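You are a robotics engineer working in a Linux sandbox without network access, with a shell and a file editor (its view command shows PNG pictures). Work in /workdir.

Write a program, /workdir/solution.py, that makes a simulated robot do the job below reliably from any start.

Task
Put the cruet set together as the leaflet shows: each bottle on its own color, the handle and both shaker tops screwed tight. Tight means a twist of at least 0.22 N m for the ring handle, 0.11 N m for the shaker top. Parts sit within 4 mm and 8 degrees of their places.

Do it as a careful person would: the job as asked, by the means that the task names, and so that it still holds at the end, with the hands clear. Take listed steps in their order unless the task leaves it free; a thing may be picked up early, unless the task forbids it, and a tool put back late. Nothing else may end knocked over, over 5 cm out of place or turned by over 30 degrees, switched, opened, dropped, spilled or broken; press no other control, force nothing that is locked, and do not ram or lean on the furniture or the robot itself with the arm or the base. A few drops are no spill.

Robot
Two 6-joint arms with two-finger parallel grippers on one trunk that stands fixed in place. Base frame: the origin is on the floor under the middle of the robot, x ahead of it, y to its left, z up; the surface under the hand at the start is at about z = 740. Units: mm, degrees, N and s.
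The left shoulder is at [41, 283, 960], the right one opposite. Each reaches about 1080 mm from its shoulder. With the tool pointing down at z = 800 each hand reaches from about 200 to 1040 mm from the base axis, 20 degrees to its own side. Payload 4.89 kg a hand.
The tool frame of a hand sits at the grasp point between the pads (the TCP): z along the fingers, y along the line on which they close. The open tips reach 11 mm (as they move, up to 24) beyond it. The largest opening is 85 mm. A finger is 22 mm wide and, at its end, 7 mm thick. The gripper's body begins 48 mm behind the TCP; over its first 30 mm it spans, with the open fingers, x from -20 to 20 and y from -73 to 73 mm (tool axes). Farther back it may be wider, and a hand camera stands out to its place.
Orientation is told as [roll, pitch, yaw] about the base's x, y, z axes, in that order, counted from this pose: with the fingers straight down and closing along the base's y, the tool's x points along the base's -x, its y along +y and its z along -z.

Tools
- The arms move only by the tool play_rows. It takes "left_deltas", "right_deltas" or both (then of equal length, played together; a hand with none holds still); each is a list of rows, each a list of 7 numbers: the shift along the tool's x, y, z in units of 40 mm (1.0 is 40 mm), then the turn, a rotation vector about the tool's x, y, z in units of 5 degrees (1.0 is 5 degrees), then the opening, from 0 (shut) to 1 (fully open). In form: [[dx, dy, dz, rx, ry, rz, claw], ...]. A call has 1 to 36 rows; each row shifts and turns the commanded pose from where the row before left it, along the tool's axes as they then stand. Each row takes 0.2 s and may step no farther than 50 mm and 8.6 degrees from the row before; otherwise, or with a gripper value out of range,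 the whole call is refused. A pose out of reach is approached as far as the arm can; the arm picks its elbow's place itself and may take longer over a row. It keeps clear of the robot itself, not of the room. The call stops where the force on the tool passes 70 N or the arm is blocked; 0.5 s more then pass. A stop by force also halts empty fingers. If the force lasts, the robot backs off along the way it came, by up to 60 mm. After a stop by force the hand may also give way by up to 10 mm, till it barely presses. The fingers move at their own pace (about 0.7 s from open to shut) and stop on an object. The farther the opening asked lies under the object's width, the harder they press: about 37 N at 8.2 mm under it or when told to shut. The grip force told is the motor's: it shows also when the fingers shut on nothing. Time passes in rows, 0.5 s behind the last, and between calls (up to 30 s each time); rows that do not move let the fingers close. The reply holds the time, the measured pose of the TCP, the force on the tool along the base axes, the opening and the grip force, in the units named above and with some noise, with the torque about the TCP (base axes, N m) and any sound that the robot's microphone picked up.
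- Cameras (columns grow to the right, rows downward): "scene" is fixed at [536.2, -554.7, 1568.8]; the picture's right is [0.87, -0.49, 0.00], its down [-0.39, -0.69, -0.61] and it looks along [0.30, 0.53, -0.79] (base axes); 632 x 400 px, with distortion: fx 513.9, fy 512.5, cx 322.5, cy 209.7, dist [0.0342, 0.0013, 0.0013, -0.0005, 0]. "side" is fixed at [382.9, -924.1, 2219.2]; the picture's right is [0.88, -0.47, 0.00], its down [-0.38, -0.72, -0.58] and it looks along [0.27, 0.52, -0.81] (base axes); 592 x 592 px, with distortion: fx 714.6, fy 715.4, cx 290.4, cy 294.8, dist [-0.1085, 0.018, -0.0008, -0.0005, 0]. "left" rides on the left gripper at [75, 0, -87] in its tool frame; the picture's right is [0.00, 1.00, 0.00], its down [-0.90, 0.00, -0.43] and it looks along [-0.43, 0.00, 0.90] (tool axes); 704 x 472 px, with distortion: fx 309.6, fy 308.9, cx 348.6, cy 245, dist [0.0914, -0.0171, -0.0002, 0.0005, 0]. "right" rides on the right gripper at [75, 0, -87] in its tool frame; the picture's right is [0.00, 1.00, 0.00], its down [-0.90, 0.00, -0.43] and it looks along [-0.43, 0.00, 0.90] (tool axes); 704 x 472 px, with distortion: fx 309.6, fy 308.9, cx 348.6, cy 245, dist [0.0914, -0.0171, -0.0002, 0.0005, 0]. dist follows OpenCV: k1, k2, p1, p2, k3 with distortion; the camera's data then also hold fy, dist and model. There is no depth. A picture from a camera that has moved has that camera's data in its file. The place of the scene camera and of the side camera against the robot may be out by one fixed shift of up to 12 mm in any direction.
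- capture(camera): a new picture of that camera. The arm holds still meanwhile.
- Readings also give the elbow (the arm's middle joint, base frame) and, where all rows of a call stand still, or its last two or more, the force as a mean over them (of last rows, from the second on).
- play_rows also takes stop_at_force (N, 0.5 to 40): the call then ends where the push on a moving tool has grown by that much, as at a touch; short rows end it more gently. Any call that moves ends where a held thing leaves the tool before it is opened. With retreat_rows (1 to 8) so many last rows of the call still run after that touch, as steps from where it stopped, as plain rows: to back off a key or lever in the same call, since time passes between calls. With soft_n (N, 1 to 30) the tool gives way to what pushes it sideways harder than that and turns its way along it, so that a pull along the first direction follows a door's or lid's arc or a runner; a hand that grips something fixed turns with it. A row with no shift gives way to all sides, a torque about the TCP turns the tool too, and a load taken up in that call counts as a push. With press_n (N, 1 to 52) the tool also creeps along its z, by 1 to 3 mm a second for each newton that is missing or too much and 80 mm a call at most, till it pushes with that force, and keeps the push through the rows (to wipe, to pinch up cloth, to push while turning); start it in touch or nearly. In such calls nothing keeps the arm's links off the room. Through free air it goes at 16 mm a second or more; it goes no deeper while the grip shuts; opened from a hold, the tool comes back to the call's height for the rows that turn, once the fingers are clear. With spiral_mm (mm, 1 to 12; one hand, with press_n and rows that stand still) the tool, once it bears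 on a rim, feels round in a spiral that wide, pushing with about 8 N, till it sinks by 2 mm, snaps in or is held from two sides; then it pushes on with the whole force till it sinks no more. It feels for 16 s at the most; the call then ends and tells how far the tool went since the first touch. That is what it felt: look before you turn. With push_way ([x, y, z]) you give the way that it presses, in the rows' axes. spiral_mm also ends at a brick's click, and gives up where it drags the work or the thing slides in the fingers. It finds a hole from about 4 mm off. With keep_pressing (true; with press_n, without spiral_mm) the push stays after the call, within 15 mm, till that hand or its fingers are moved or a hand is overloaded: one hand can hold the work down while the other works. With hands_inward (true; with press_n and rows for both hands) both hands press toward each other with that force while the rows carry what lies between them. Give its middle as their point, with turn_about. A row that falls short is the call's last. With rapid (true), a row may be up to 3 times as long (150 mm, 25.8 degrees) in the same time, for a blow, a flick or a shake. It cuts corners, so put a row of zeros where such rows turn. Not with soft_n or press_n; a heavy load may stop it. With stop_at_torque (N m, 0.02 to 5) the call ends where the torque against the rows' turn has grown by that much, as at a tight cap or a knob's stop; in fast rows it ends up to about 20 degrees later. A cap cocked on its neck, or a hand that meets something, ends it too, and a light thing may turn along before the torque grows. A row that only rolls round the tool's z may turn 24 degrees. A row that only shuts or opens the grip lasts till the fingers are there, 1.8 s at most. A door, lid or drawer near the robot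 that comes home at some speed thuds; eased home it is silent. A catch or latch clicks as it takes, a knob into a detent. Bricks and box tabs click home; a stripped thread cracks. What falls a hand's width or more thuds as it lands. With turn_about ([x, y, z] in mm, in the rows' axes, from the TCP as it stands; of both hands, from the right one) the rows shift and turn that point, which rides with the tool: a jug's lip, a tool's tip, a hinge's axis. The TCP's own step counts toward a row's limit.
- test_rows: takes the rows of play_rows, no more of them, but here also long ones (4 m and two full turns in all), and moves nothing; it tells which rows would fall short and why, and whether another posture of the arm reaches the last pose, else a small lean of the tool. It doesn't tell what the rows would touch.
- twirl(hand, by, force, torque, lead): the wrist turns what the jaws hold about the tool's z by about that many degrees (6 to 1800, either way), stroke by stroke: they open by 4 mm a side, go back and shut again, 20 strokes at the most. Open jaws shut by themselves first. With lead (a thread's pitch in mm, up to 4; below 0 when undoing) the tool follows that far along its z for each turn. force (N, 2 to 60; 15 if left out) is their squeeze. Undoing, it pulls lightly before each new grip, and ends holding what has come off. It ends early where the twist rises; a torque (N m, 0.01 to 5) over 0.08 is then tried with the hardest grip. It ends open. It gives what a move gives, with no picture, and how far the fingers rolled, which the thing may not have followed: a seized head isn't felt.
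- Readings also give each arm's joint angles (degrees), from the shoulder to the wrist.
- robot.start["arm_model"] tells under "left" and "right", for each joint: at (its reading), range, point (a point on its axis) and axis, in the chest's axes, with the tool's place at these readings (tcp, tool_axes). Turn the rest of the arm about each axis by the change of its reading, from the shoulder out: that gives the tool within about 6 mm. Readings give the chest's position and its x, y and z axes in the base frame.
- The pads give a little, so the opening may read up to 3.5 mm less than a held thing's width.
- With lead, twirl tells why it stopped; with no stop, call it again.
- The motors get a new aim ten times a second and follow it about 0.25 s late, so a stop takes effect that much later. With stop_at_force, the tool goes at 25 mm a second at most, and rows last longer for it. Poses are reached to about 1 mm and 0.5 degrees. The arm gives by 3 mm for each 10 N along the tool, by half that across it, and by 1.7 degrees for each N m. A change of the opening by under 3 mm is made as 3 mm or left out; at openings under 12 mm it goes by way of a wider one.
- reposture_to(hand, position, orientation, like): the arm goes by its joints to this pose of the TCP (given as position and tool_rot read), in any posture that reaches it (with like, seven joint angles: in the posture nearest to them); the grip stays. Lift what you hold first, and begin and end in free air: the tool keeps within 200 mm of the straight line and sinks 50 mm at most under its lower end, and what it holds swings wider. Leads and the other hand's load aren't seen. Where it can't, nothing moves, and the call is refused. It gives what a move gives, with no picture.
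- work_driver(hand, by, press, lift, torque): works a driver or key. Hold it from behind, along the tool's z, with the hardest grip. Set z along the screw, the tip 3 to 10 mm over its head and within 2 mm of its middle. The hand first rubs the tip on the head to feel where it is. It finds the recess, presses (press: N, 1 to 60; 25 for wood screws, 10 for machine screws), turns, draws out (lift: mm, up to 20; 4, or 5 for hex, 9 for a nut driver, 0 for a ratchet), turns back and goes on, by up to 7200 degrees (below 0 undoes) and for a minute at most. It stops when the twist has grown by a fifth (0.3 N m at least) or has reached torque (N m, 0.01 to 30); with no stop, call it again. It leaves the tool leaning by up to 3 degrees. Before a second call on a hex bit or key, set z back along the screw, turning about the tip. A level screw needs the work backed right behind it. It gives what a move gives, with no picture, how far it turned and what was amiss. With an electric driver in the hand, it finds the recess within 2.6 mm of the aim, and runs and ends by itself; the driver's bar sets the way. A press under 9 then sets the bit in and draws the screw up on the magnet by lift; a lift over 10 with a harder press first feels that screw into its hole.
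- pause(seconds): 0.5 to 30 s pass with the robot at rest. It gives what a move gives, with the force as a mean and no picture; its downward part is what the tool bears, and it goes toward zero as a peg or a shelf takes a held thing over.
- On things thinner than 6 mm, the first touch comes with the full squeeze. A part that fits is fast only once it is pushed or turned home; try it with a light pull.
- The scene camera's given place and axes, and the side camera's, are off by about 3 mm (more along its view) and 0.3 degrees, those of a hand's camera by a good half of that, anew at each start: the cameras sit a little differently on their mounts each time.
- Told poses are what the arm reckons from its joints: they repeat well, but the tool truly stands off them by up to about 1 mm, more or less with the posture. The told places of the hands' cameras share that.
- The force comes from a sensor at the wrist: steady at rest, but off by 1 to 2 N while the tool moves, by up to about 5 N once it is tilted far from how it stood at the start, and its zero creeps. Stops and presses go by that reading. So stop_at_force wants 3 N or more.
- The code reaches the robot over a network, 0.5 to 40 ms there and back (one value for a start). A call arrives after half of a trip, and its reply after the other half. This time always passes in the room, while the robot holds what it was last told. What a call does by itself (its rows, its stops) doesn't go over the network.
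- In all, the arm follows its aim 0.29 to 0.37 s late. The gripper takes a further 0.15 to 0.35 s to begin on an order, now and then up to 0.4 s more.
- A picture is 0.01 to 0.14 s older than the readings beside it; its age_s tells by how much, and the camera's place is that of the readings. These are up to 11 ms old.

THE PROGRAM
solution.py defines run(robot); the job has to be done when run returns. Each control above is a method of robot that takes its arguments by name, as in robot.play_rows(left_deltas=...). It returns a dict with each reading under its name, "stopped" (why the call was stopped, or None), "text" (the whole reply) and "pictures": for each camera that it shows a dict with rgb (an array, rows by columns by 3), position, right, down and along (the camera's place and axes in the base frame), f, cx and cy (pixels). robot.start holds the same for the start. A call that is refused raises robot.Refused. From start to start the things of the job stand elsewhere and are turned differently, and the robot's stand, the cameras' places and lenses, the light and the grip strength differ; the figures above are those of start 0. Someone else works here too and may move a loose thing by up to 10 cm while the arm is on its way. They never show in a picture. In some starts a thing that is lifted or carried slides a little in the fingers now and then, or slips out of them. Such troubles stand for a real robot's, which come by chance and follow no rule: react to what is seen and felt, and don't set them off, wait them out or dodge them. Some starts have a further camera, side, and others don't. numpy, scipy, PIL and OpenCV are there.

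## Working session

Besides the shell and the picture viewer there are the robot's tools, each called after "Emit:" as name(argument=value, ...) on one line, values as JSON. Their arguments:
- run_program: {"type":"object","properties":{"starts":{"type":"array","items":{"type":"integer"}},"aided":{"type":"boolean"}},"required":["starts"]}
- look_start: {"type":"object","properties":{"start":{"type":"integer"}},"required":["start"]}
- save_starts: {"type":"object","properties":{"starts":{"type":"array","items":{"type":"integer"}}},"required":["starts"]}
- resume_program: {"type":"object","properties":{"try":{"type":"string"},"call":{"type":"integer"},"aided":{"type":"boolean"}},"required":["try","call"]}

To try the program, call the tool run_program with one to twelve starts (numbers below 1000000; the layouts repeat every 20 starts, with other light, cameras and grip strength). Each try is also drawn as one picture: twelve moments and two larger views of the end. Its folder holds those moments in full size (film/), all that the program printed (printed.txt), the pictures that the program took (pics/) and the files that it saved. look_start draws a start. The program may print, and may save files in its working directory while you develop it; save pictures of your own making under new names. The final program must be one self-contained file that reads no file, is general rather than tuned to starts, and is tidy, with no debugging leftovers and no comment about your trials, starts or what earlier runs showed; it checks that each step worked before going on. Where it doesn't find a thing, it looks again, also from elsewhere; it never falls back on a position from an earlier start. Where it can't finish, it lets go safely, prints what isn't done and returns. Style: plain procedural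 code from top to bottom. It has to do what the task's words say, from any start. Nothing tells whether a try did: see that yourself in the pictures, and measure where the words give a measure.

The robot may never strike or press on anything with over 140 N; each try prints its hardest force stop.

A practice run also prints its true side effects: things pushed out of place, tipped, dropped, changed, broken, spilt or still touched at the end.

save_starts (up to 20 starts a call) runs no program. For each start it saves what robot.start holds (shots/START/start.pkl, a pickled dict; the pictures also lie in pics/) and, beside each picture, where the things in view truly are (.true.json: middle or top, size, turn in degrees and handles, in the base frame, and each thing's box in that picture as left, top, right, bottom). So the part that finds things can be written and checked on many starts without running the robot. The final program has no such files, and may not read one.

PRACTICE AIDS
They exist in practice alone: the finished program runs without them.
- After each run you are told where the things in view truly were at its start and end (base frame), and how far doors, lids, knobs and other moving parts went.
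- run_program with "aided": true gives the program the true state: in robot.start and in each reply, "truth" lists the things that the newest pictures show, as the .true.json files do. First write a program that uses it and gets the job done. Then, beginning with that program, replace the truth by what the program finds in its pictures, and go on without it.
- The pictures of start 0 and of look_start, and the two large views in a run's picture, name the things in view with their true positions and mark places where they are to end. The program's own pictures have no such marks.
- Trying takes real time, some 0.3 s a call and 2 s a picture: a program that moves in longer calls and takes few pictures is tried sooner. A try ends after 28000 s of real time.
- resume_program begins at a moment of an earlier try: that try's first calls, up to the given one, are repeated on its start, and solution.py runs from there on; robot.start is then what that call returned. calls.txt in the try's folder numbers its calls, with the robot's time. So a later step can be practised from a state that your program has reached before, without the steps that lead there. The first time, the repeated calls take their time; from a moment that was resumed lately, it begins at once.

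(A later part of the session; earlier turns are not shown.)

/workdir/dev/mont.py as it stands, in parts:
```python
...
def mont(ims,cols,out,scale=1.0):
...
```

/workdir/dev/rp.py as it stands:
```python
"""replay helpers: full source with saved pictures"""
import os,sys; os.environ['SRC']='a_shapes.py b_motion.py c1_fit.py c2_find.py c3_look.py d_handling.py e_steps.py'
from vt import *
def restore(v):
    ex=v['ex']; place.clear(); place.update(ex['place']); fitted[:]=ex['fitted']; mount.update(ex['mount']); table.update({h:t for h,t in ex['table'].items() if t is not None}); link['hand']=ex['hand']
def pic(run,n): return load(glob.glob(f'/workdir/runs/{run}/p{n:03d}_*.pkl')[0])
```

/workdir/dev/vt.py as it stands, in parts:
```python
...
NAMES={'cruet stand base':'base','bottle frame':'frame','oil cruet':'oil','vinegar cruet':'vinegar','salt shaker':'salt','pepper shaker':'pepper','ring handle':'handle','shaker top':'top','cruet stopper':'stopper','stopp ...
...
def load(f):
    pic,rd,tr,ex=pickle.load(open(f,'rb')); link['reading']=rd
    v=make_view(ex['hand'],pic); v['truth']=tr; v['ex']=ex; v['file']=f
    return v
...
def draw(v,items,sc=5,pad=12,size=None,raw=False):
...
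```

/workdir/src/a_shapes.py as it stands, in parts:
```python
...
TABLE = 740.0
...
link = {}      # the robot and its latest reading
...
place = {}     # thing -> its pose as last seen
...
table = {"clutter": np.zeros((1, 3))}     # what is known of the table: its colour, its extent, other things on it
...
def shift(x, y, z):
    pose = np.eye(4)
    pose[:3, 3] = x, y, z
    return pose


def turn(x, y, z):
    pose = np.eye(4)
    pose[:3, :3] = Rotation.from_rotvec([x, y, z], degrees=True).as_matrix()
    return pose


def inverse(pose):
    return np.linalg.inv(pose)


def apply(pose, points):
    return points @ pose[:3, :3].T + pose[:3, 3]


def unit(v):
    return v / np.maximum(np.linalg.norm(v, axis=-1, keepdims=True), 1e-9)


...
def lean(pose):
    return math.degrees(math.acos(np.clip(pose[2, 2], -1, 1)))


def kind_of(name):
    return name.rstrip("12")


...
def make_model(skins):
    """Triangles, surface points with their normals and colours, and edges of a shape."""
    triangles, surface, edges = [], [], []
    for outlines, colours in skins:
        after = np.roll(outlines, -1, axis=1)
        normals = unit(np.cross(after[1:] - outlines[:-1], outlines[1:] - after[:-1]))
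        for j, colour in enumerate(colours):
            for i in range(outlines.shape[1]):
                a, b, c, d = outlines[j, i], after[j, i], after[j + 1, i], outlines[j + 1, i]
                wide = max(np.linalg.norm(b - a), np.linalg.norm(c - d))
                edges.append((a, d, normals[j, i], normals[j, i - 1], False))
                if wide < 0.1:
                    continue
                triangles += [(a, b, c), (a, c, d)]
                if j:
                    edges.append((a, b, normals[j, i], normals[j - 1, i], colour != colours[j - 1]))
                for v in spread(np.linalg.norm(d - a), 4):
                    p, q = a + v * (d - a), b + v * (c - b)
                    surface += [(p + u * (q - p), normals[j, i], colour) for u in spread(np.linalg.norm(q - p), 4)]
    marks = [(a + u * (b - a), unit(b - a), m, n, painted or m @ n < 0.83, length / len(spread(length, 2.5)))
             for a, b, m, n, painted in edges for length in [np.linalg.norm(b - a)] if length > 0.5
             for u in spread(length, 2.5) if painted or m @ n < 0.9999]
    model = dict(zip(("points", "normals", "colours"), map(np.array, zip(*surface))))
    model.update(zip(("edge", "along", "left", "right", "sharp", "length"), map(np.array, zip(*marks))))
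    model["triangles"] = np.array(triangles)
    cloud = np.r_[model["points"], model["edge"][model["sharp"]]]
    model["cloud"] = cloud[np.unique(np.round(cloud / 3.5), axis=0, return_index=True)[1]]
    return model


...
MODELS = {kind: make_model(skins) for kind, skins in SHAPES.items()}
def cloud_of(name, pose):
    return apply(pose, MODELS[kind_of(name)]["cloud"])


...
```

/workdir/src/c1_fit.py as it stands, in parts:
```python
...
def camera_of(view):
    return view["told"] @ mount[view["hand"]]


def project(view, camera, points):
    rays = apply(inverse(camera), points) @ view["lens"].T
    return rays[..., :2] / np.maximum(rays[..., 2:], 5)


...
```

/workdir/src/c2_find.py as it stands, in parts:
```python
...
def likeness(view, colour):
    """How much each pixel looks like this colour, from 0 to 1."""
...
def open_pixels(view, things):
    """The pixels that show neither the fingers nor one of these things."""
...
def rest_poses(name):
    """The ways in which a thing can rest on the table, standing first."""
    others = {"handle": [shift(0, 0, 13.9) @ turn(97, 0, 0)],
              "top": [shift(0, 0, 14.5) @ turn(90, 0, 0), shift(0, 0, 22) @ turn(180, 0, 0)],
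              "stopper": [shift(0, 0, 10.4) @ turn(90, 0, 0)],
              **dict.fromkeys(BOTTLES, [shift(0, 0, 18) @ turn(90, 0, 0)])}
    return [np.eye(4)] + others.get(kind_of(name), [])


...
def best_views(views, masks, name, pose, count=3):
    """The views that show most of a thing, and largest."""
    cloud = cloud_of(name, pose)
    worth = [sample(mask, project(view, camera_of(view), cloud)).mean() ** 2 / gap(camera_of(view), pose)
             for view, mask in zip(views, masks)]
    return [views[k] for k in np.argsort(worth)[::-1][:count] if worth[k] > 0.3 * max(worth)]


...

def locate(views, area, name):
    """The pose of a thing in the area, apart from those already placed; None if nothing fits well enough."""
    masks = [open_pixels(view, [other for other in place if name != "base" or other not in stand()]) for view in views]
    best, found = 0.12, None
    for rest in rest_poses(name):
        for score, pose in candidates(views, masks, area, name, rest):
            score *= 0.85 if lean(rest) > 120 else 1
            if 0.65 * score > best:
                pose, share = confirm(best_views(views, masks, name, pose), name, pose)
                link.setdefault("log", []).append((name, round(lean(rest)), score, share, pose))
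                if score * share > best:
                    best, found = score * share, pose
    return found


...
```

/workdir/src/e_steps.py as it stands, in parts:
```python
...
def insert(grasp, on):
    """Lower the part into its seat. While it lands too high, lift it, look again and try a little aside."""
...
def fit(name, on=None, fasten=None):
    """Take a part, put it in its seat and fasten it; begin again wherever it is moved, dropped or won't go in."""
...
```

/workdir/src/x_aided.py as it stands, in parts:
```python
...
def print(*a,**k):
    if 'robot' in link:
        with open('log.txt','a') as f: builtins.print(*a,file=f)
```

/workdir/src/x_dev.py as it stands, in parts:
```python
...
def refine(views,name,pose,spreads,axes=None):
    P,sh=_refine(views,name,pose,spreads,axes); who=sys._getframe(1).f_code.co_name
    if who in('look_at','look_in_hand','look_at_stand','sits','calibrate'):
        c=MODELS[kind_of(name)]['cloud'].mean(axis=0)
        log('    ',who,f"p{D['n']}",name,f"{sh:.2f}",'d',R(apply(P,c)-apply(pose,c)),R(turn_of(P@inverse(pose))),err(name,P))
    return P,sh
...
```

View /workdir/dev/m1.png

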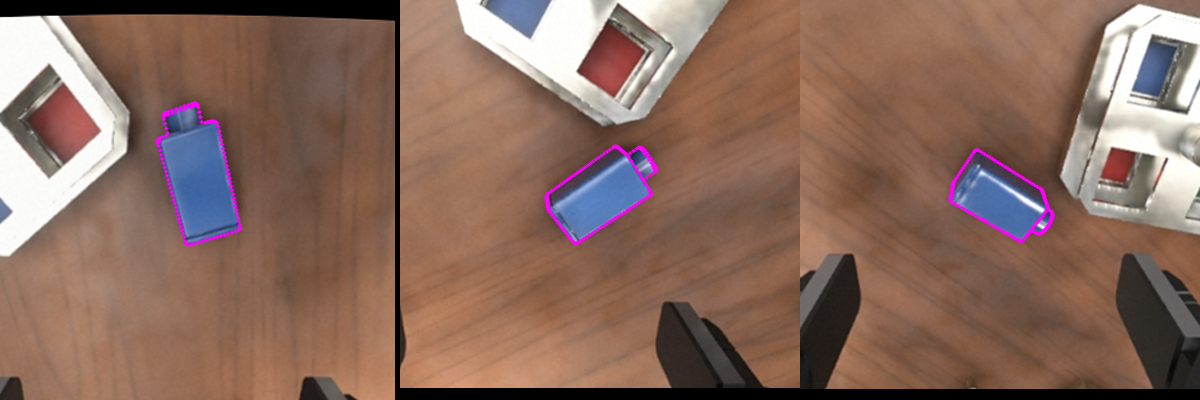

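View /workdir/m1.png

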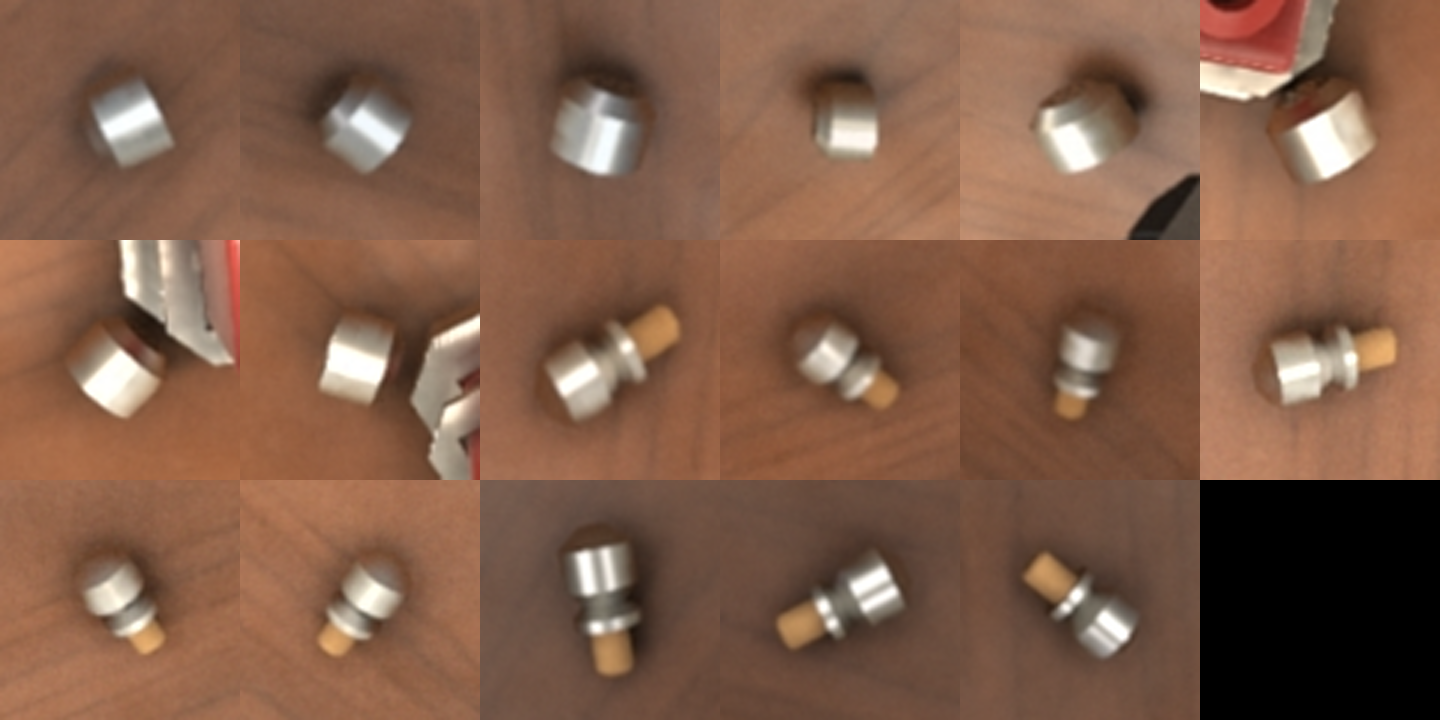

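```bash
cd /workdir; for s in 16 18 20 26; do echo "== $s"; awk '/DROP (top|stopper)/{f=14} f>0{if($0~/DROP|locate|look_at p|look_in_hand|put_down|touch_down|push/ && $0!~/locate (oil|pepper|vinegar|base|frame|salt|holder|handle) /){print;f--}}' runs/019_start$s/log.txt | cut -c1-135; done
```

```text
== 16
776 DROP top2 [731.0, -99.0, 929.0] 171
782 put_down ('top2', False, [710.0, -120.0, 740.0], 0) 
794 locate top2 [716.0, -120.0, 762.0]  180:0.65*0.55 0:0.77*0.36 90:0.74*0.24 
817      look_at p52 top2 0.55 d [-0.2, -1.1, 0.0] [0.0, 0.0, 0.0] 
838      look_in_hand p53 top2 0.31 d [1.1, -0.7, -0.4] [0.3, 0.4, -0.0] err[0.7, 0.2, 1.6] lean 89/90
842 touch_down ('top2', 1.9, [2.4, 0.1, 1.6]) 
846 put_down ('top2', True, [550.0, 180.0, 754.0], 90) 
855      look_at p54 top2 0.33 d [-0.6, 1.4, 0.0] [0.0, 0.0, -0.2] err[-0.1, 0.9, -0.5] lean 90/90
875      look_in_hand p55 top2 0.37 d [-0.2, -0.0, -2.1] [-0.2, 0.3, -0.0] err[1.2, 0.2, 0.1] lean 0/0
880 touch_down ('top2', -0.5, [0.7, -0.2, 1.4]) 
883 put_down ('top2', True, [550.0, 180.0, 740.0], 0) 
891      look_at p56 top2 0.65 d [-0.7, -0.1, 0.0] [0.0, 0.0, 0.1] err[0.3, 0.9, 0.0] lean 0/0
905      look_in_hand p57 top2 0.62 d [0.0, 0.1, -1.1] [-0.4, 0.7, 0.0] err[0.0, -0.0, 0.1] lean 1/0
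911 touch_down ('top2', 10.7, [0.2, -0.8, 0.6]) 
1045 DROP stopper1 [693.0, 82.0, 937.0] 129
1050 put_down ('stopper1', False, [710.0, 120.0, 740.0], 0) 
1063 locate stopper1 None  90:0.32*0.36 0:0.39*0.24 90:0.26*0.15 
1093 locate stopper1 [972.0, 87.0, 740.0] err[-0.4, 0.3, 0.5] lean 0/0 0:0.58*0.44 90:0.43*0.38 0:0.45*0.11 
1093 locate stopper2 [683.0, 82.0, 750.0] err[-41.8, 1.6, 1.5] lean 90/87 90:0.43*0.38 90:0.34*0.16 0:0.45*0.11 
1113      look_at p72 stopper1 0.44 d [0.2, -0.2, 0.0] [0.0, 0.0, -0.0] err[-0.1, 0.1, 0.5] lean 0/0
1130      look_in_hand p73 stopper1 0.31 d [0.6, -0.2, 1.0] [-0.4, -1.2, 0.0] err[0.2, -0.5, 0.9] lean 1/1
1135 touch_down ('stopper1', 0.5, [-0.3, 0.4, -0.5]) 
1138 put_down ('stopper1', True, [730.0, 160.0, 740.0], 0) 
1140      look_at p74 stopper1 0.48 d [-0.0, 0.4, 0.0] [0.0, 0.0, -0.0] err[-0.0, -0.6, -0.5] lean 0/0
1157      look_in_hand p75 stopper1 0.44 d [0.1, 0.0, -0.9] [-0.1, -0.3, -0.0] err[0.5, -0.5, 0.0] lean 1/0
1162 touch_down ('stopper1', 10.7, [-0.2, -0.1, -1.9]) 
1197      look_at p77 stopper2 0.39 d [0.8, -0.3, 0.0] [0.0, 0.0, 0.5] err[-41.0, 1.1, 1.5] lean 90/87
1213      look_in_hand p78 stopper2 0.26 d [0.7, -0.8, -0.3] [-0.8, -0.5, -0.1] err[-19.2, 35.4, 0.2] lean 89/88
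== 18
704 DROP top1 [670.0, 11.0, 939.0] 107
709 put_down ('top1', False, [620.0, 130.0, 740.0], 0) 
721 locate top1 [662.0, 42.0, 762.0]  180:0.69*0.57 0:0.82*0.37 90:0.83*0.27 
745      look_at p56 top1 0.45 d [-0.1, -0.2, 0.0] [-0.0, 0.0, 0.2] 
766      look_in_hand p57 top1 0.53 d [-0.1, 0.6, 0.1] [-0.2, -0.4, -0.1] err[0.2, 0.3, 0.6] lean 89/90
771 touch_down ('top1', 0.2, [-2.1, -1.8, -4.9]) 
774 put_down ('top1', True, [540.0, -200.0, 754.0], 90) 
784      look_at p58 top1 0.49 d [1.5, -1.1, 0.0] [0.0, -0.0, 0.1] err[1.0, -0.6, 0.5] lean 90/90
800      look_in_hand p59 top1 0.42 d [-0.3, 0.4, -1.0] [-0.2, -0.4, -0.0] err[-0.1, 0.2, 0.2] lean 1/1
806 touch_down ('top1', 0.1, [-0.1, -0.7, 0.9]) 
808 put_down ('top1', True, [540.0, -200.0, 740.0], 0) 
815      look_at p60 top1 0.59 d [0.3, -0.2, 0.0] [0.0, 0.0, 0.0] err[0.3, -0.2, 0.0] lean 0/0
832      look_in_hand p61 top1 0.66 d [0.0, 0.2, -0.3] [-0.2, 0.9, -0.0] err[0.1, 0.0, -0.1] lean 1/0
838 touch_down ('top1', 3.8, [1.0, -1.2, -1.1]) 
1238 DROP stopper2 [550.0, 77.0, 916.0] 109
1244 put_down ('stopper2', False, [550.0, 150.0, 740.0], 0) 
1256 locate stopper2 [595.0, 211.0, 750.0] err[-1.1, 1.0, 1.5] lean 90/87 90:0.43*0.31 0:0.50*0.13 90:0.37*0.09 
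1273      look_at p84 stopper2 0.24 d [0.5, -0.4, 0.0] [0.0, 0.0, 0.1] err[-0.6, 0.6, 1.5] lean 90/87
1289      look_in_hand p85 stopper2 0.32 d [-0.2, 0.4, -0.5] [1.1, 1.9, 0.0] err[1.9, 0.5, -0.1] lean 87/87
1294 touch_down ('stopper2', -0.5, [-0.8, 0.6, -0.9]) 
1297 put_down ('stopper2', True, [540.0, 120.0, 750.0], 90) 
1308      look_at p86 stopper2 0.36 d [2.7, 4.7, 0.0] [0.0, -0.0, -1.0] err[1.3, 0.5, 1.5] lean 90/87
1327      look_in_hand p87 stopper2 0.29 d [0.1, 0.2, -0.7] [0.3, -0.5, -0.0] err[1.1, 0.3, -1.2] lean 0/2
1332 touch_down ('stopper2', -1.0, [0.5, -3.1, -0.6]) 
1336 put_down ('stopper2', True, [540.0, 120.0, 740.0], 0) 
1340      look_at p88 stopper2 0.59 d [1.0, -0.1, 0.0] [0.0, 0.0, -0.0] err[0.0, -0.1, 0.5] lean 0/0
1354      look_in_hand p89 stopper2 0.40 d [0.3, 0.2, 0.4] [0.4, -0.6, -0.0] err[0.3, -0.2, 0.6] lean 1/0
1359 touch_down ('stopper2', 11.6, [0.9, -2.8, -2.4]) 
== 20
832 DROP top2 [704.0, -81.0, 912.0] 128
838 put_down ('top2', False, [720.0, -140.0, 740.0], 0) 
850 locate top2 None   
884 locate top2 [555.0, -313.0, 762.0]  180:0.67*0.58 0:0.77*0.44 90:0.80*0.22 
884 locate stopper1 [862.0, 485.0, 740.0]  0:0.76*0.44 0:0.66*0.37 
884 locate stopper2 [691.0, 438.0, 740.0]  0:0.66*0.37 0:0.41*0.06 0:0.40*0.04 
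915      look_at p68 top2 0.52 d [-0.5, 1.6, 0.0] [0.0, -0.0, -0.0] 
934      look_in_hand p69 top2 0.31 d [0.3, 0.1, -0.2] [-0.0, 0.4, -0.0] err[0.5, 1.3, 1.8] lean 90/90
940 touch_down ('top2', 1.7, [0.4, -0.5, -1.0]) 
943 put_down ('top2', True, [550.0, -310.0, 754.0], 90) 
953      look_at p70 top2 0.31 d [-0.3, -3.3, 0.0] [0.0, 0.0, 0.4] err[-0.3, -0.2, -0.5] lean 90/90
972      look_in_hand p71 top2 0.53 d [-0.8, -0.5, 0.2] [0.2, -0.3, 0.0] err[-0.7, -0.0, 0.8] lean 0/1
978 touch_down ('top2', 0.7, [1.3, 0.4, -2.2]) 
981 put_down ('top2', True, [550.0, -310.0, 740.0], 0) 
1159 DROP stopper1 [640.0, 64.0, 917.0] 130
1164 put_down ('stopper1', False, [660.0, 90.0, 740.0], 0) 
1179 locate stopper1 None  0:0.60*0.17 90:0.35*0.08 90:0.26*0.06 
1210 locate stopper1 [691.0, 438.0, 740.0] err[-2.0, -1.1, 0.5] lean 0/0 0:0.69*0.42 90:0.46*0.32 
1210 locate stopper2 [532.0, 253.0, 750.0] err[-1.4, 0.6, 1.5] lean 90/87 90:0.46*0.32 90:0.38*0.10 0:0.42*0.08 
1226      look_at p88 stopper1 0.52 d [0.8, 0.4, 0.0] [0.0, 0.0, -0.0] err[-1.2, -0.7, 0.5] lean 0/0
1244      look_in_hand p89 stopper1 0.27 d [0.3, -0.5, 0.5] [-0.5, -0.4, -0.0] err[-0.3, -0.4, 0.6] lean 1/0
1250 touch_down ('stopper1', 12.7, [0.8, 0.1, -1.1]) 
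1253      look_in_hand p90 stopper1 0.27 d [0.1, -0.0, -0.8] [-0.1, -0.1, 0.0] err[-0.5, -0.4, 0.2] lean 0/1
1259 touch_down ('stopper1', 10.3, [0.5, 0.1, -2.1]) 
1279      look_at p92 stopper2 0.25 d [0.5, -0.0, 0.0] [0.0, 0.0, -1.3] err[-0.4, 0.8, 1.5] lean 90/87
1298      look_in_hand p93 stopper2 0.26 d [0.2, 0.1, 0.0] [0.0, -0.6, 0.0] err[2.0, 0.6, -0.7] lean 1/3
1303 touch_down ('stopper2', -0.5, [1.8, 0.2, -1.3]) 
1306 put_down ('stopper2', True, [540.0, 120.0, 740.0], 0) 
== 26
776 DROP top2 [764.0, -134.0, 918.0] 156
782 put_down ('top2', False, [760.0, -260.0, 740.0], 0) 
794 locate top2 [748.0, -40.0, 762.0] err[-0.0, 1.0, 0.0] lean 180/180 180:0.72*0.54 0:0.85*0.33 90:0.85*0.21 
819      look_at p56 top2 0.40 d [0.4, -0.7, 0.0] [0.0, 0.0, 0.1] err[0.4, 0.2, 0.0] lean 180/180
838      look_in_hand p57 top2 0.53 d [-1.3, 0.3, -1.2] [0.0, -0.8, -0.0] err[-22.8, 0.3, -0.5] lean 90/90
843 touch_down ('top2', -0.2, [0.1, 1.9, 0.0]) 
846 put_down ('top2', True, [650.0, -220.0, 754.0], 90) 
852      look_at p58 top2 0.39 d [1.4, 0.6, 0.0] [0.0, -0.0, -0.2] err[-21.6, 0.7, -0.5] lean 90/90
866      look_in_hand p59 top2 0.35 d [-0.1, 0.1, -0.7] [0.0, -0.6, 0.0] err[0.1, -0.0, -0.1] lean 1/0
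872 touch_down ('top2', -0.3, [0.3, 2.0, 0.0]) 
874 put_down ('top2', True, [650.0, -220.0, 740.0], 0) 
882      look_at p60 top2 0.65 d [0.1, -0.7, 0.0] [0.0, 0.0, -0.1] err[0.1, 0.3, 0.0] lean 0/0
900      look_in_hand p61 top2 0.56 d [-0.2, 0.6, -0.4] [-0.4, 0.0, -0.0] err[-0.1, 0.1, 0.4] lean 0/0
906 touch_down ('top2', 5.0, [-0.1, 0.9, 1.3]) 
1161 DROP stopper2 [564.0, 73.0, 928.0] 135
1167 put_down ('stopper2', False, [540.0, 100.0, 740.0], 0) 
1179 locate stopper2 None  90:0.37*0.30 0:0.41*0.20 90:0.29*0.12 
1211 locate stopper2 [486.0, 44.0, 750.0] err[0.5, -1.9, 1.5] lean 90/87 90:0.42*0.30 0:0.49*0.12 0:0.49*0.09 
1227      look_at p86 stopper2 0.37 d [-0.1, 0.1, 0.0] [-0.0, 0.0, 0.8] err[0.6, -2.1, 1.5] lean 90/87
1245      look_in_hand p87 stopper2 0.29 d [0.2, 0.1, -0.3] [-0.0, -1.1, 0.0] err[1.6, -0.7, -1.0] lean 1/3
1250 touch_down ('stopper2', -0.6, [0.0, -0.3, 2.7]) 
1253 put_down ('stopper2', True, [540.0, 100.0, 740.0], 0) 
1257      look_at p88 stopper2 0.61 d [-0.5, -1.0, 0.0] [0.0, 0.0, -0.0] err[-0.5, -0.0, 0.5] lean 0/0
1274      look_in_hand p89 stopper2 0.49 d [0.2, -0.0, -0.4] [-0.0, -0.9, 0.0] err[0.0, 0.4, 0.3] lean 1/0
1279 touch_down ('stopper2', 11.2, [0.4, -0.4, -0.5]) 
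```

```bash
cd /workdir; cat > dev/lying.py <<'EOF'
"""test set of dropped small parts: groups of views with the truth"""
import sys; sys.path.insert(0,'/workdir/dev')
from rp import *
import vt
def groups(pat='019_*'):
    out=[]
    for d in sorted(glob.glob('/workdir/runs/'+pat)):
        run=os.path.basename(d); fs=sorted(glob.glob(d+'/p*_*.pkl')); cur=[]; seen=set()
        tags=[os.path.basename(f)[5:-4] for f in fs]
        i=0
        while i<len(fs):
            j=i
            while j<len(fs) and tags[j]==tags[i] and j-i<(3 if tags[i]=='find' else 8): j+=1
            if tags[i] in('find','survey') and i>8:
                T={}
                for f in fs[i:j]:
                    for t in pickle.load(open(f,'rb'))[2]:
                        k=NAMES.get(t['name'])
                        if k in('top','stopper') and t['tilt']>30 and t['centre'][2]>700: T[(k,round(t['centre'][0]/5),round(t['centre'][1]/5))]=t
                for key,t in T.items():
                    if (key,tags[i]) not in seen:
                        seen.add((key,tags[i])); out.append((run,tags[i],fs[i:j],key[0],t))
            i=j
    return out
def centre(k,P): return apply(P,np.array([0,0,11 if k=='top' else 20.5]))
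if __name__=='__main__':
    G=groups(); pickle.dump(G,open('/tmp/G.pkl','wb'))
    for run,tag,fs,k,t in G:
        vs=[load(f) for f in fs]; restore(vs[-1]); c=np.array(t['centre'],float)
        for n in list(place):
            if kind_of(n)==k and n not in fitted: del place[n]
        masks=[open_pixels(v,place) for v in vs]; res=[]
        for rest in rest_poses(k):
            out=[]
            for yaw in range(0,360,30) if 30<lean(rest)<150 else [0]:
                P=turn(0,0,yaw)@rest; P[:2,3]+=c[:2]-centre(k,P)[:2]; P[2,3]+=TABLE
                bv=best_views(vs,masks,k+'1',P)
                Q,sh=refine(bv,k+'1',P,[3,3,0,0,0,10]); out.append((sh,Q))
            out.sort(key=lambda o:-o[0]); Q=out[0][1]
            fl=[o[0] for o in out if o[1][:3,2]@Q[:3,2]<0.7]
            ye=(np.degrees(np.arctan2(Q[1,2],Q[0,2]))+90-t['yaw']+90)%180-90
            res.append(f"{lean(rest):.0f}:{out[0][0]:.2f}"+(f"(other {max(fl):.2f}, ye {ye:.0f}, e {(centre(k,Q)-c)[:2].round(1)})" if fl else ''))
        print(run[4:],tag,k,t['tilt'],*res,flush=True)
EOF
OMP_NUM_THREADS=1 python3 dev/lying.py
```

```text
start14 find stopper 87 0:0.08 90:0.27(other 0.15, ye 6, e [0.3 0.2])
start14 survey stopper 87 0:0.11 90:0.21(other 0.12, ye 6, e [-0.7 -0.6])
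start15 find top 90 0:0.14 90:0.24(other 0.22, ye 1, e [-1.4 -0.6]) 180:0.11
start15 survey top 90 0:0.15 90:0.22(other 0.15, ye 0, e [-0.5 -0.7]) 180:0.14
start16 find stopper 87 0:0.16 90:0.36(other 0.22, ye 5, e [0.1 0.6])
start16 survey stopper 87 0:0.11 90:0.35(other 0.23, ye 6, e [-0.8  0.3])
start17 find top 180 0:0.25 90:0.18(other 0.18, ye -15, e [3.6 0.2]) 180:0.59
start17 find stopper 87 0:0.08 90:0.30(other 0.15, ye -6, e [0.5 0.3])
start17 survey stopper 87 0:0.11 90:0.33(other 0.16, ye -7, e [0.4 0.5])
start18 find stopper 87 0:0.15 90:0.30(other 0.14, ye -8, e [-0.  -0.9])
start18 find stopper 87 0:0.09 90:0.30(other 0.13, ye 4, e [0.7 0.4])
start20 find stopper 87 0:0.08 90:0.19(other 0.13, ye -3, e [-0.6 -0.1])
start20 survey stopper 87 0:0.13 90:0.32(other 0.14, ye -3, e [-1.9  0.2])
start22 find top 90 0:0.20 90:0.33(other 0.30, ye 2, e [-0.9 -1.6]) 180:0.24
start22 survey top 90 0:0.19 90:0.30(other 0.26, ye 1, e [ 0.1 -1.2]) 180:0.14
start25 find top 90 0:0.17 90:0.19(other 0.18, ye 3, e [-3.7  2.5]) 180:0.13
start25 survey top 90 0:0.14 90:0.27(other 0.18, ye -0, e [-0.3 -0.3]) 180:0.14
start26 find top 180 0:0.30 90:0.22(other 0.22, ye 42, e [-0.2  3.6]) 180:0.51
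start26 find stopper 87 0:0.11 90:0.28(other 0.15, ye 0, e [-0.9  0.2])
start26 find stopper 87 0:0.14 90:0.29(other 0.15, ye 9, e [-0.4 -0.3])
start26 survey stopper 87 0:0.13 90:0.27(other 0.15, ye 6, e [-0.3 -0. ])
start27 find top 90 0:0.15 90:0.31(other 0.21, ye -1, e [-1.6 -0.8]) 180:0.12
start27 survey top 90 0:0.16 90:0.23(other 0.18, ye 1, e [-1.5 -0.7]) 180:0.13
start39 find top 180 0:0.21 90:0.20(other 0.19, ye -28, e [2.4 2.1]) 180:0.47
start39 find stopper 87 0:0.11 90:0.27(other 0.13, ye -6, e [-0.1 -0.7])
start39 survey stopper 87 0:0.08 90:0.23(other 0.13, ye -9, e [-0.1 -0.3])
start39 find stopper 87 0:0.11 90:0.28(other 0.17, ye 0, e [-0.2 -0.4])
```

```bash
cd /workdir; cat > /tmp/s12.py <<'EOF'
import sys; sys.path.insert(0,'/workdir/dev')
from lying import *
G=pickle.load(open('/tmp/G.pkl','rb')); ims=[]
for run,tag,fs,k,t in [G[i] for i in (2,13,15,22,0,11)]:
    vs=[load(f) for f in fs]; restore(vs[-1]); c=np.array(t['centre'],float)
    for n in list(place):
        if kind_of(n)==k and n not in fitted: del place[n]
    out=[]
    for yaw in (t['yaw'],t['yaw']+180):
        P=turn(0,0,yaw)@(shift(0,0,14.5)@turn(90,0,0) if k=='top' else shift(0,0,8.9)@turn(87,0,0)); P[:2,3]+=c[:2]-centre(k,P)[:2]; P[2,3]+=TABLE
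        out.append((refine(vs,k+'1',P,[.5,.5,0,0,0,1])[::-1]))
    out.sort(key=lambda o:-o[0]); Q=out[0][1]; print(run,[round(o[0],2) for o in out])
    for v in vs:
        try:
            ims.append(draw(v,[(k+'1',Q)],size=230,pad=8))
            cam=camera_of(v); P=project(v,cam,cloud_of(k+'1',Q)); lo=np.maximum(P.min(0)-8,0).astype(int); hi=np.minimum(P.max(0)+8,[703,471]).astype(int)
            L=np.dstack([likeness(v,c) for c in ('steel','wood','red')])[lo[1]:hi[1],lo[0]:hi[0]]; sc=230/max(hi-lo)
            ims.append(cv2.resize((255*L).astype(np.uint8),None,fx=sc,fy=sc))
        except Exception as e: ims+= [np.zeros((9,9,3),np.uint8)]*2
mont(ims,6,'/workdir/m1.png')
EOF
OMP_NUM_THREADS=1 python3 /tmp/s12.py
```

```text
019_start15 [np.float64(0.18), np.float64(0.06)]
019_start22 [np.float64(0.1), np.float64(0.08)]
019_start25 [np.float64(0.2), np.float64(0.1)]
019_start27 [np.float64(0.2), np.float64(0.07)]
019_start14 [np.float64(0.2), np.float64(0.11)]
019_start20 [np.float64(0.19), np.float64(0.1)]
```

View /workdir/m1.png

```text
read_image /workdir/m1.png failed: ret.returncode=1, ret.stderr=b'convert: the picture is 1380x12992 pixels; each side may be at most 4096\n'
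```

```bash
cd /workdir; sed -i 's/^mont(ims/ims=[i[:230,:230] for i in ims]\nmont(ims/' /tmp/s12.py; OMP_NUM_THREADS=1 python3 /tmp/s12.py >/dev/null
```

```text
(no output)
```

View /workdir/m1.png

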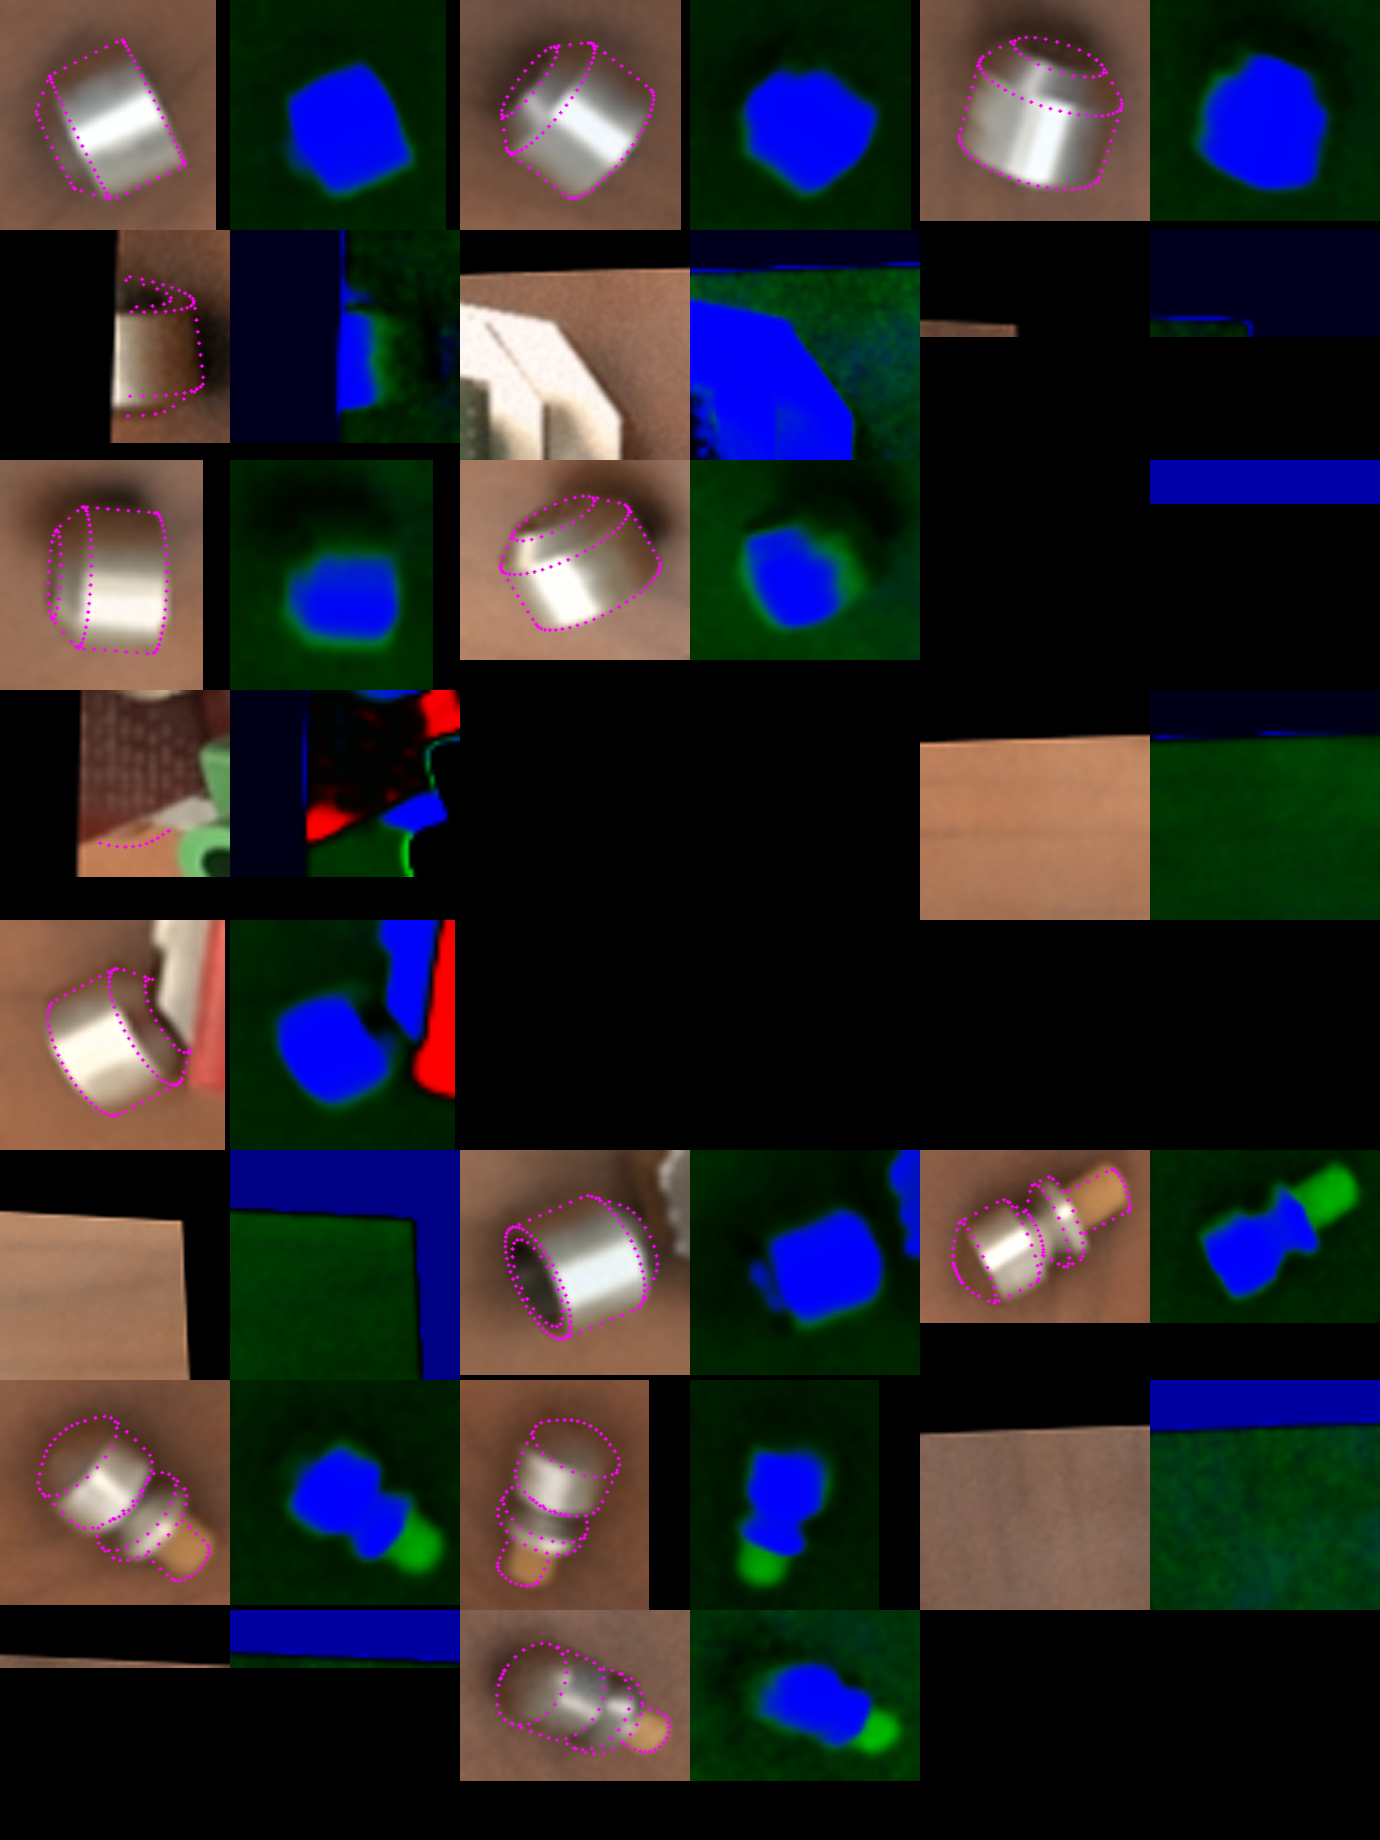

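```bash
cd /workdir; python3 - <<'EOF'
p='src/a_shapes.py'; s=open(p).read()
s=s.replace("triangles += [(a, b, c), (a, c, d)]","triangles += [(corners, normals[j, i], colour) for corners in ((a, b, c), (a, c, d))]")
s=s.replace('''    model["triangles"] = np.array(triangles)
''','''    model.update(zip(("triangles", "faces", "paints"), map(np.array, zip(*triangles))))
''')
open(p,'w').write(s)
p='src/c2_find.py'; s=open(p).read()
s=s.replace('''"stopper": [shift(0, 0, 10.4) @ turn(90, 0, 0)],''','''"stopper": [shift(0, 0, 9) @ turn(87, 0, 0)],''')
new='''def gleam(view, mask, name, pose):
    """How well a small shiny part explains the steel and cork that show round it, from 0 to 1.

    Its steel shows as such only where it mirrors what is overhead; elsewhere it mirrors the table."""
    model, camera = MODELS[kind_of(name)], camera_of(view)
    corners, normals = apply(pose, model["triangles"]), model["faces"] @ pose[:3, :3].T
    toward, pixels = camera[:3, 3] - corners.mean(axis=1), project(view, camera, corners)
    facing = (unit(toward) * normals).sum(axis=1)
    bright = np.clip(0.5 + 2 * (2 * facing * normals[:, 2] - unit(toward)[:, 2]), 0, 1)
    shades = np.where(model["paints"][:, None] == "wood", [0, 1], np.outer(bright, [1, 0])).tolist()
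    low, high = (np.clip(bound, 0, mask.shape[::-1]).astype(int) for bound in
                 (pixels.min(axis=(0, 1)) - 8, pixels.max(axis=(0, 1)) + 9))
    if min(high - low) < 12:
        return 0.0
    window = np.s_[low[1]:high[1], low[0]:high[0]]
    seen = np.clip(2 * np.dstack([likeness(view, colour)[window] for colour in ("steel", "wood")]) - 0.6, 0, 1)
    drawn, polygons = np.zeros_like(seen), np.int32(16 * (pixels - low))
    for k in np.argsort(-np.linalg.norm(toward, axis=1)):
        if facing[k] > 0:
            cv2.fillConvexPoly(drawn, polygons[k], shades[k], shift=4)
    shown = mask[window][..., None]
    return (shown * np.minimum(drawn, seen)).sum() / ((shown * np.maximum(drawn, seen)).sum() + 10)


def confirm_shiny(views, name, pose):
    """Shift and turn a small shiny part till it explains the views best. Returns that pose, and how well it does."""
    middle = shift(*cloud_of(name, pose).mean(axis=0))
    masks = [open_pixels(view, place) for view in views]

    def tried(numbers):
        moved = middle @ shift(*numbers[:2], 0) @ turn(0, 0, numbers[2]) @ inverse(middle) @ pose
        return np.mean([gleam(view, mask, name, moved) for view, mask in zip(views, masks)]), numbers, moved

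    lying, fits = 30 < lean(pose) < 150, []
    for yaw in range(0, 360, 60) if lying else [0]:
        best = tried(np.array([0, 0, yaw]))
        for size in (4, 4, 2, 2, 1):
            for step in np.diag([size, size, 5 * size])[:2 + lying]:
                best = max(best, tried(best[1] + step), tried(best[1] - step), key=lambda fit: fit[0])
        fits.append(best)
    match, _, pose = max(fits, key=lambda fit: fit[0])
    link["alt"] = max([f[0] for f in fits if f[2][:3, 2] @ pose[:3, 2] < 0.7], default=0)
    return pose, match


def locate('''
s=s.replace("def locate(",new)
open(p,'w').write(s)
EOF
cat > /tmp/s13.py <<'EOF'
import sys; sys.path.insert(0,'/workdir/dev')
from lying import *
G=pickle.load(open('/tmp/G.pkl','rb'))
for run,tag,fs,k,t in G:
        vs=[load(f) for f in fs]; restore(vs[-1]); c=np.array(t['centre'],float)
        for n in list(place):
            if kind_of(n)==k and n not in fitted: del place[n]
        masks=[open_pixels(v,place) for v in vs]; res=[]; t0=time.time()
        for rest in rest_poses(k):
            P=turn(0,0,17)@rest; P[:2,3]+=c[:2]-centre(k,P)[:2]+[3,-2]; P[2,3]+=TABLE
            bv=best_views(vs,masks,k+'1',P)
            Q,sh=confirm_shiny(bv,k+'1',P)
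            ye=(np.degrees(np.arctan2(Q[1,2],Q[0,2]))+90-t['yaw']+90)%180-90
            res.append(f"{lean(rest):.0f}:{sh:.2f}"+(f"(other {link['alt']:.2f}, ye {ye:.0f}, e {(centre(k,Q)-c)[:2].round(1)})" if link['alt'] else ''))
        print(run[4:],tag,k,t['tilt'],len(bv),*res,f'{time.time()-t0:.1f}s',flush=True)
EOF
OMP_NUM_THREADS=1 python3 /tmp/s13.py
```

```text
start14 find stopper 87 3 0:0.45 87:0.64(other 0.34, ye 6, e [-0.1 -0.2]) 0.8s
start14 survey stopper 87 3 0:0.24 87:0.62(other 0.36, ye 6, e [-1.1 -0.2]) 0.8s
start15 find top 90 3 0:0.78 90:0.82(other 0.79, ye -5, e [-1.7  0.1]) 180:0.48 0.7s
start15 survey top 90 3 0:0.60 90:0.77(other 0.68, ye -10, e [-0.8  0.1]) 180:0.40 0.7s
start16 find stopper 87 3 0:0.40 87:0.52(other 0.30, ye 6, e [ 0.3 -0.5]) 0.7s
start16 survey stopper 87 2 0:0.25 87:0.49(other 0.44, ye 6, e [0.3 0.5]) 0.6s
start17 find top 180 2 0:0.79 90:0.77(other 0.76, ye 2, e [-1.2 -0.3]) 180:0.55 0.4s
start17 find stopper 87 3 0:0.41 87:0.65(other 0.32, ye -6, e [ 0.2 -0.1]) 0.7s
start17 survey stopper 87 2 0:0.23 87:0.64(other 0.32, ye -6, e [0.2 0.9]) 0.5s
start18 find stopper 87 3 0:0.46 87:0.62(other 0.36, ye -6, e [0.3 0.2]) 0.7s
start18 find stopper 87 3 0:0.42 87:0.64(other 0.33, ye 4, e [ 0.5 -0. ]) 0.7s
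start20 find stopper 87 1 0:0.30 87:0.70(other 0.39, ye -5, e [-1.2 -2.1]) 0.3s
start20 survey stopper 87 2 0:0.42 87:0.59(other 0.41, ye -5, e [-1.2 -0.1]) 0.5s
start22 find top 90 1 0:0.67 90:0.65(other 0.62, ye 0, e [-0.2  3.8]) 180:0.65 0.2s
start22 survey top 90 2 0:0.59 90:0.76(other 0.70, ye 10, e [ 0.8 -2. ]) 180:0.57 0.5s
start25 find top 90 2 0:0.64 90:0.66(other 0.64, ye 15, e [0.1 0.2]) 180:0.27 0.4s
start25 survey top 90 3 0:0.55 90:0.62(other 0.61, ye 25, e [2.2 0.1]) 180:0.33 0.7s
start26 find top 180 3 0:0.67 90:0.65(other 0.65, ye 49, e [-0.1 -1. ]) 180:0.73 0.7s
start26 find stopper 87 3 0:0.43 87:0.65(other 0.31, ye -2, e [-0.4  1.2]) 0.8s
start26 find stopper 87 3 0:0.46 87:0.60(other 0.30, ye 4, e [ 0.6 -0.7]) 0.7s
start26 survey stopper 87 2 0:0.34 87:0.59(other 0.35, ye 9, e [-0.2  0.1]) 0.5s
start27 find top 90 3 0:0.68 90:0.78(other 0.75, ye 5, e [-0.7 -1.3]) 180:0.45 0.7s
start27 survey top 90 2 0:0.63 90:0.75(other 0.75, ye -5, e [ 0.1 -3. ]) 180:0.41 0.4s
start39 find top 180 3 0:0.72 90:0.68(other 0.66, ye 78, e [-2.1  1.2]) 180:0.64 0.6s
start39 find stopper 87 3 0:0.49 87:0.63(other 0.35, ye -8, e [-0.6 -0.2]) 0.7s
start39 survey stopper 87 3 0:0.26 87:0.58(other 0.37, ye -3, e [-0.4  1. ]) 0.7s
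start39 find stopper 87 3 0:0.46 87:0.60(other 0.43, ye 1, e [-0.2  0.2]) 0.8s
```

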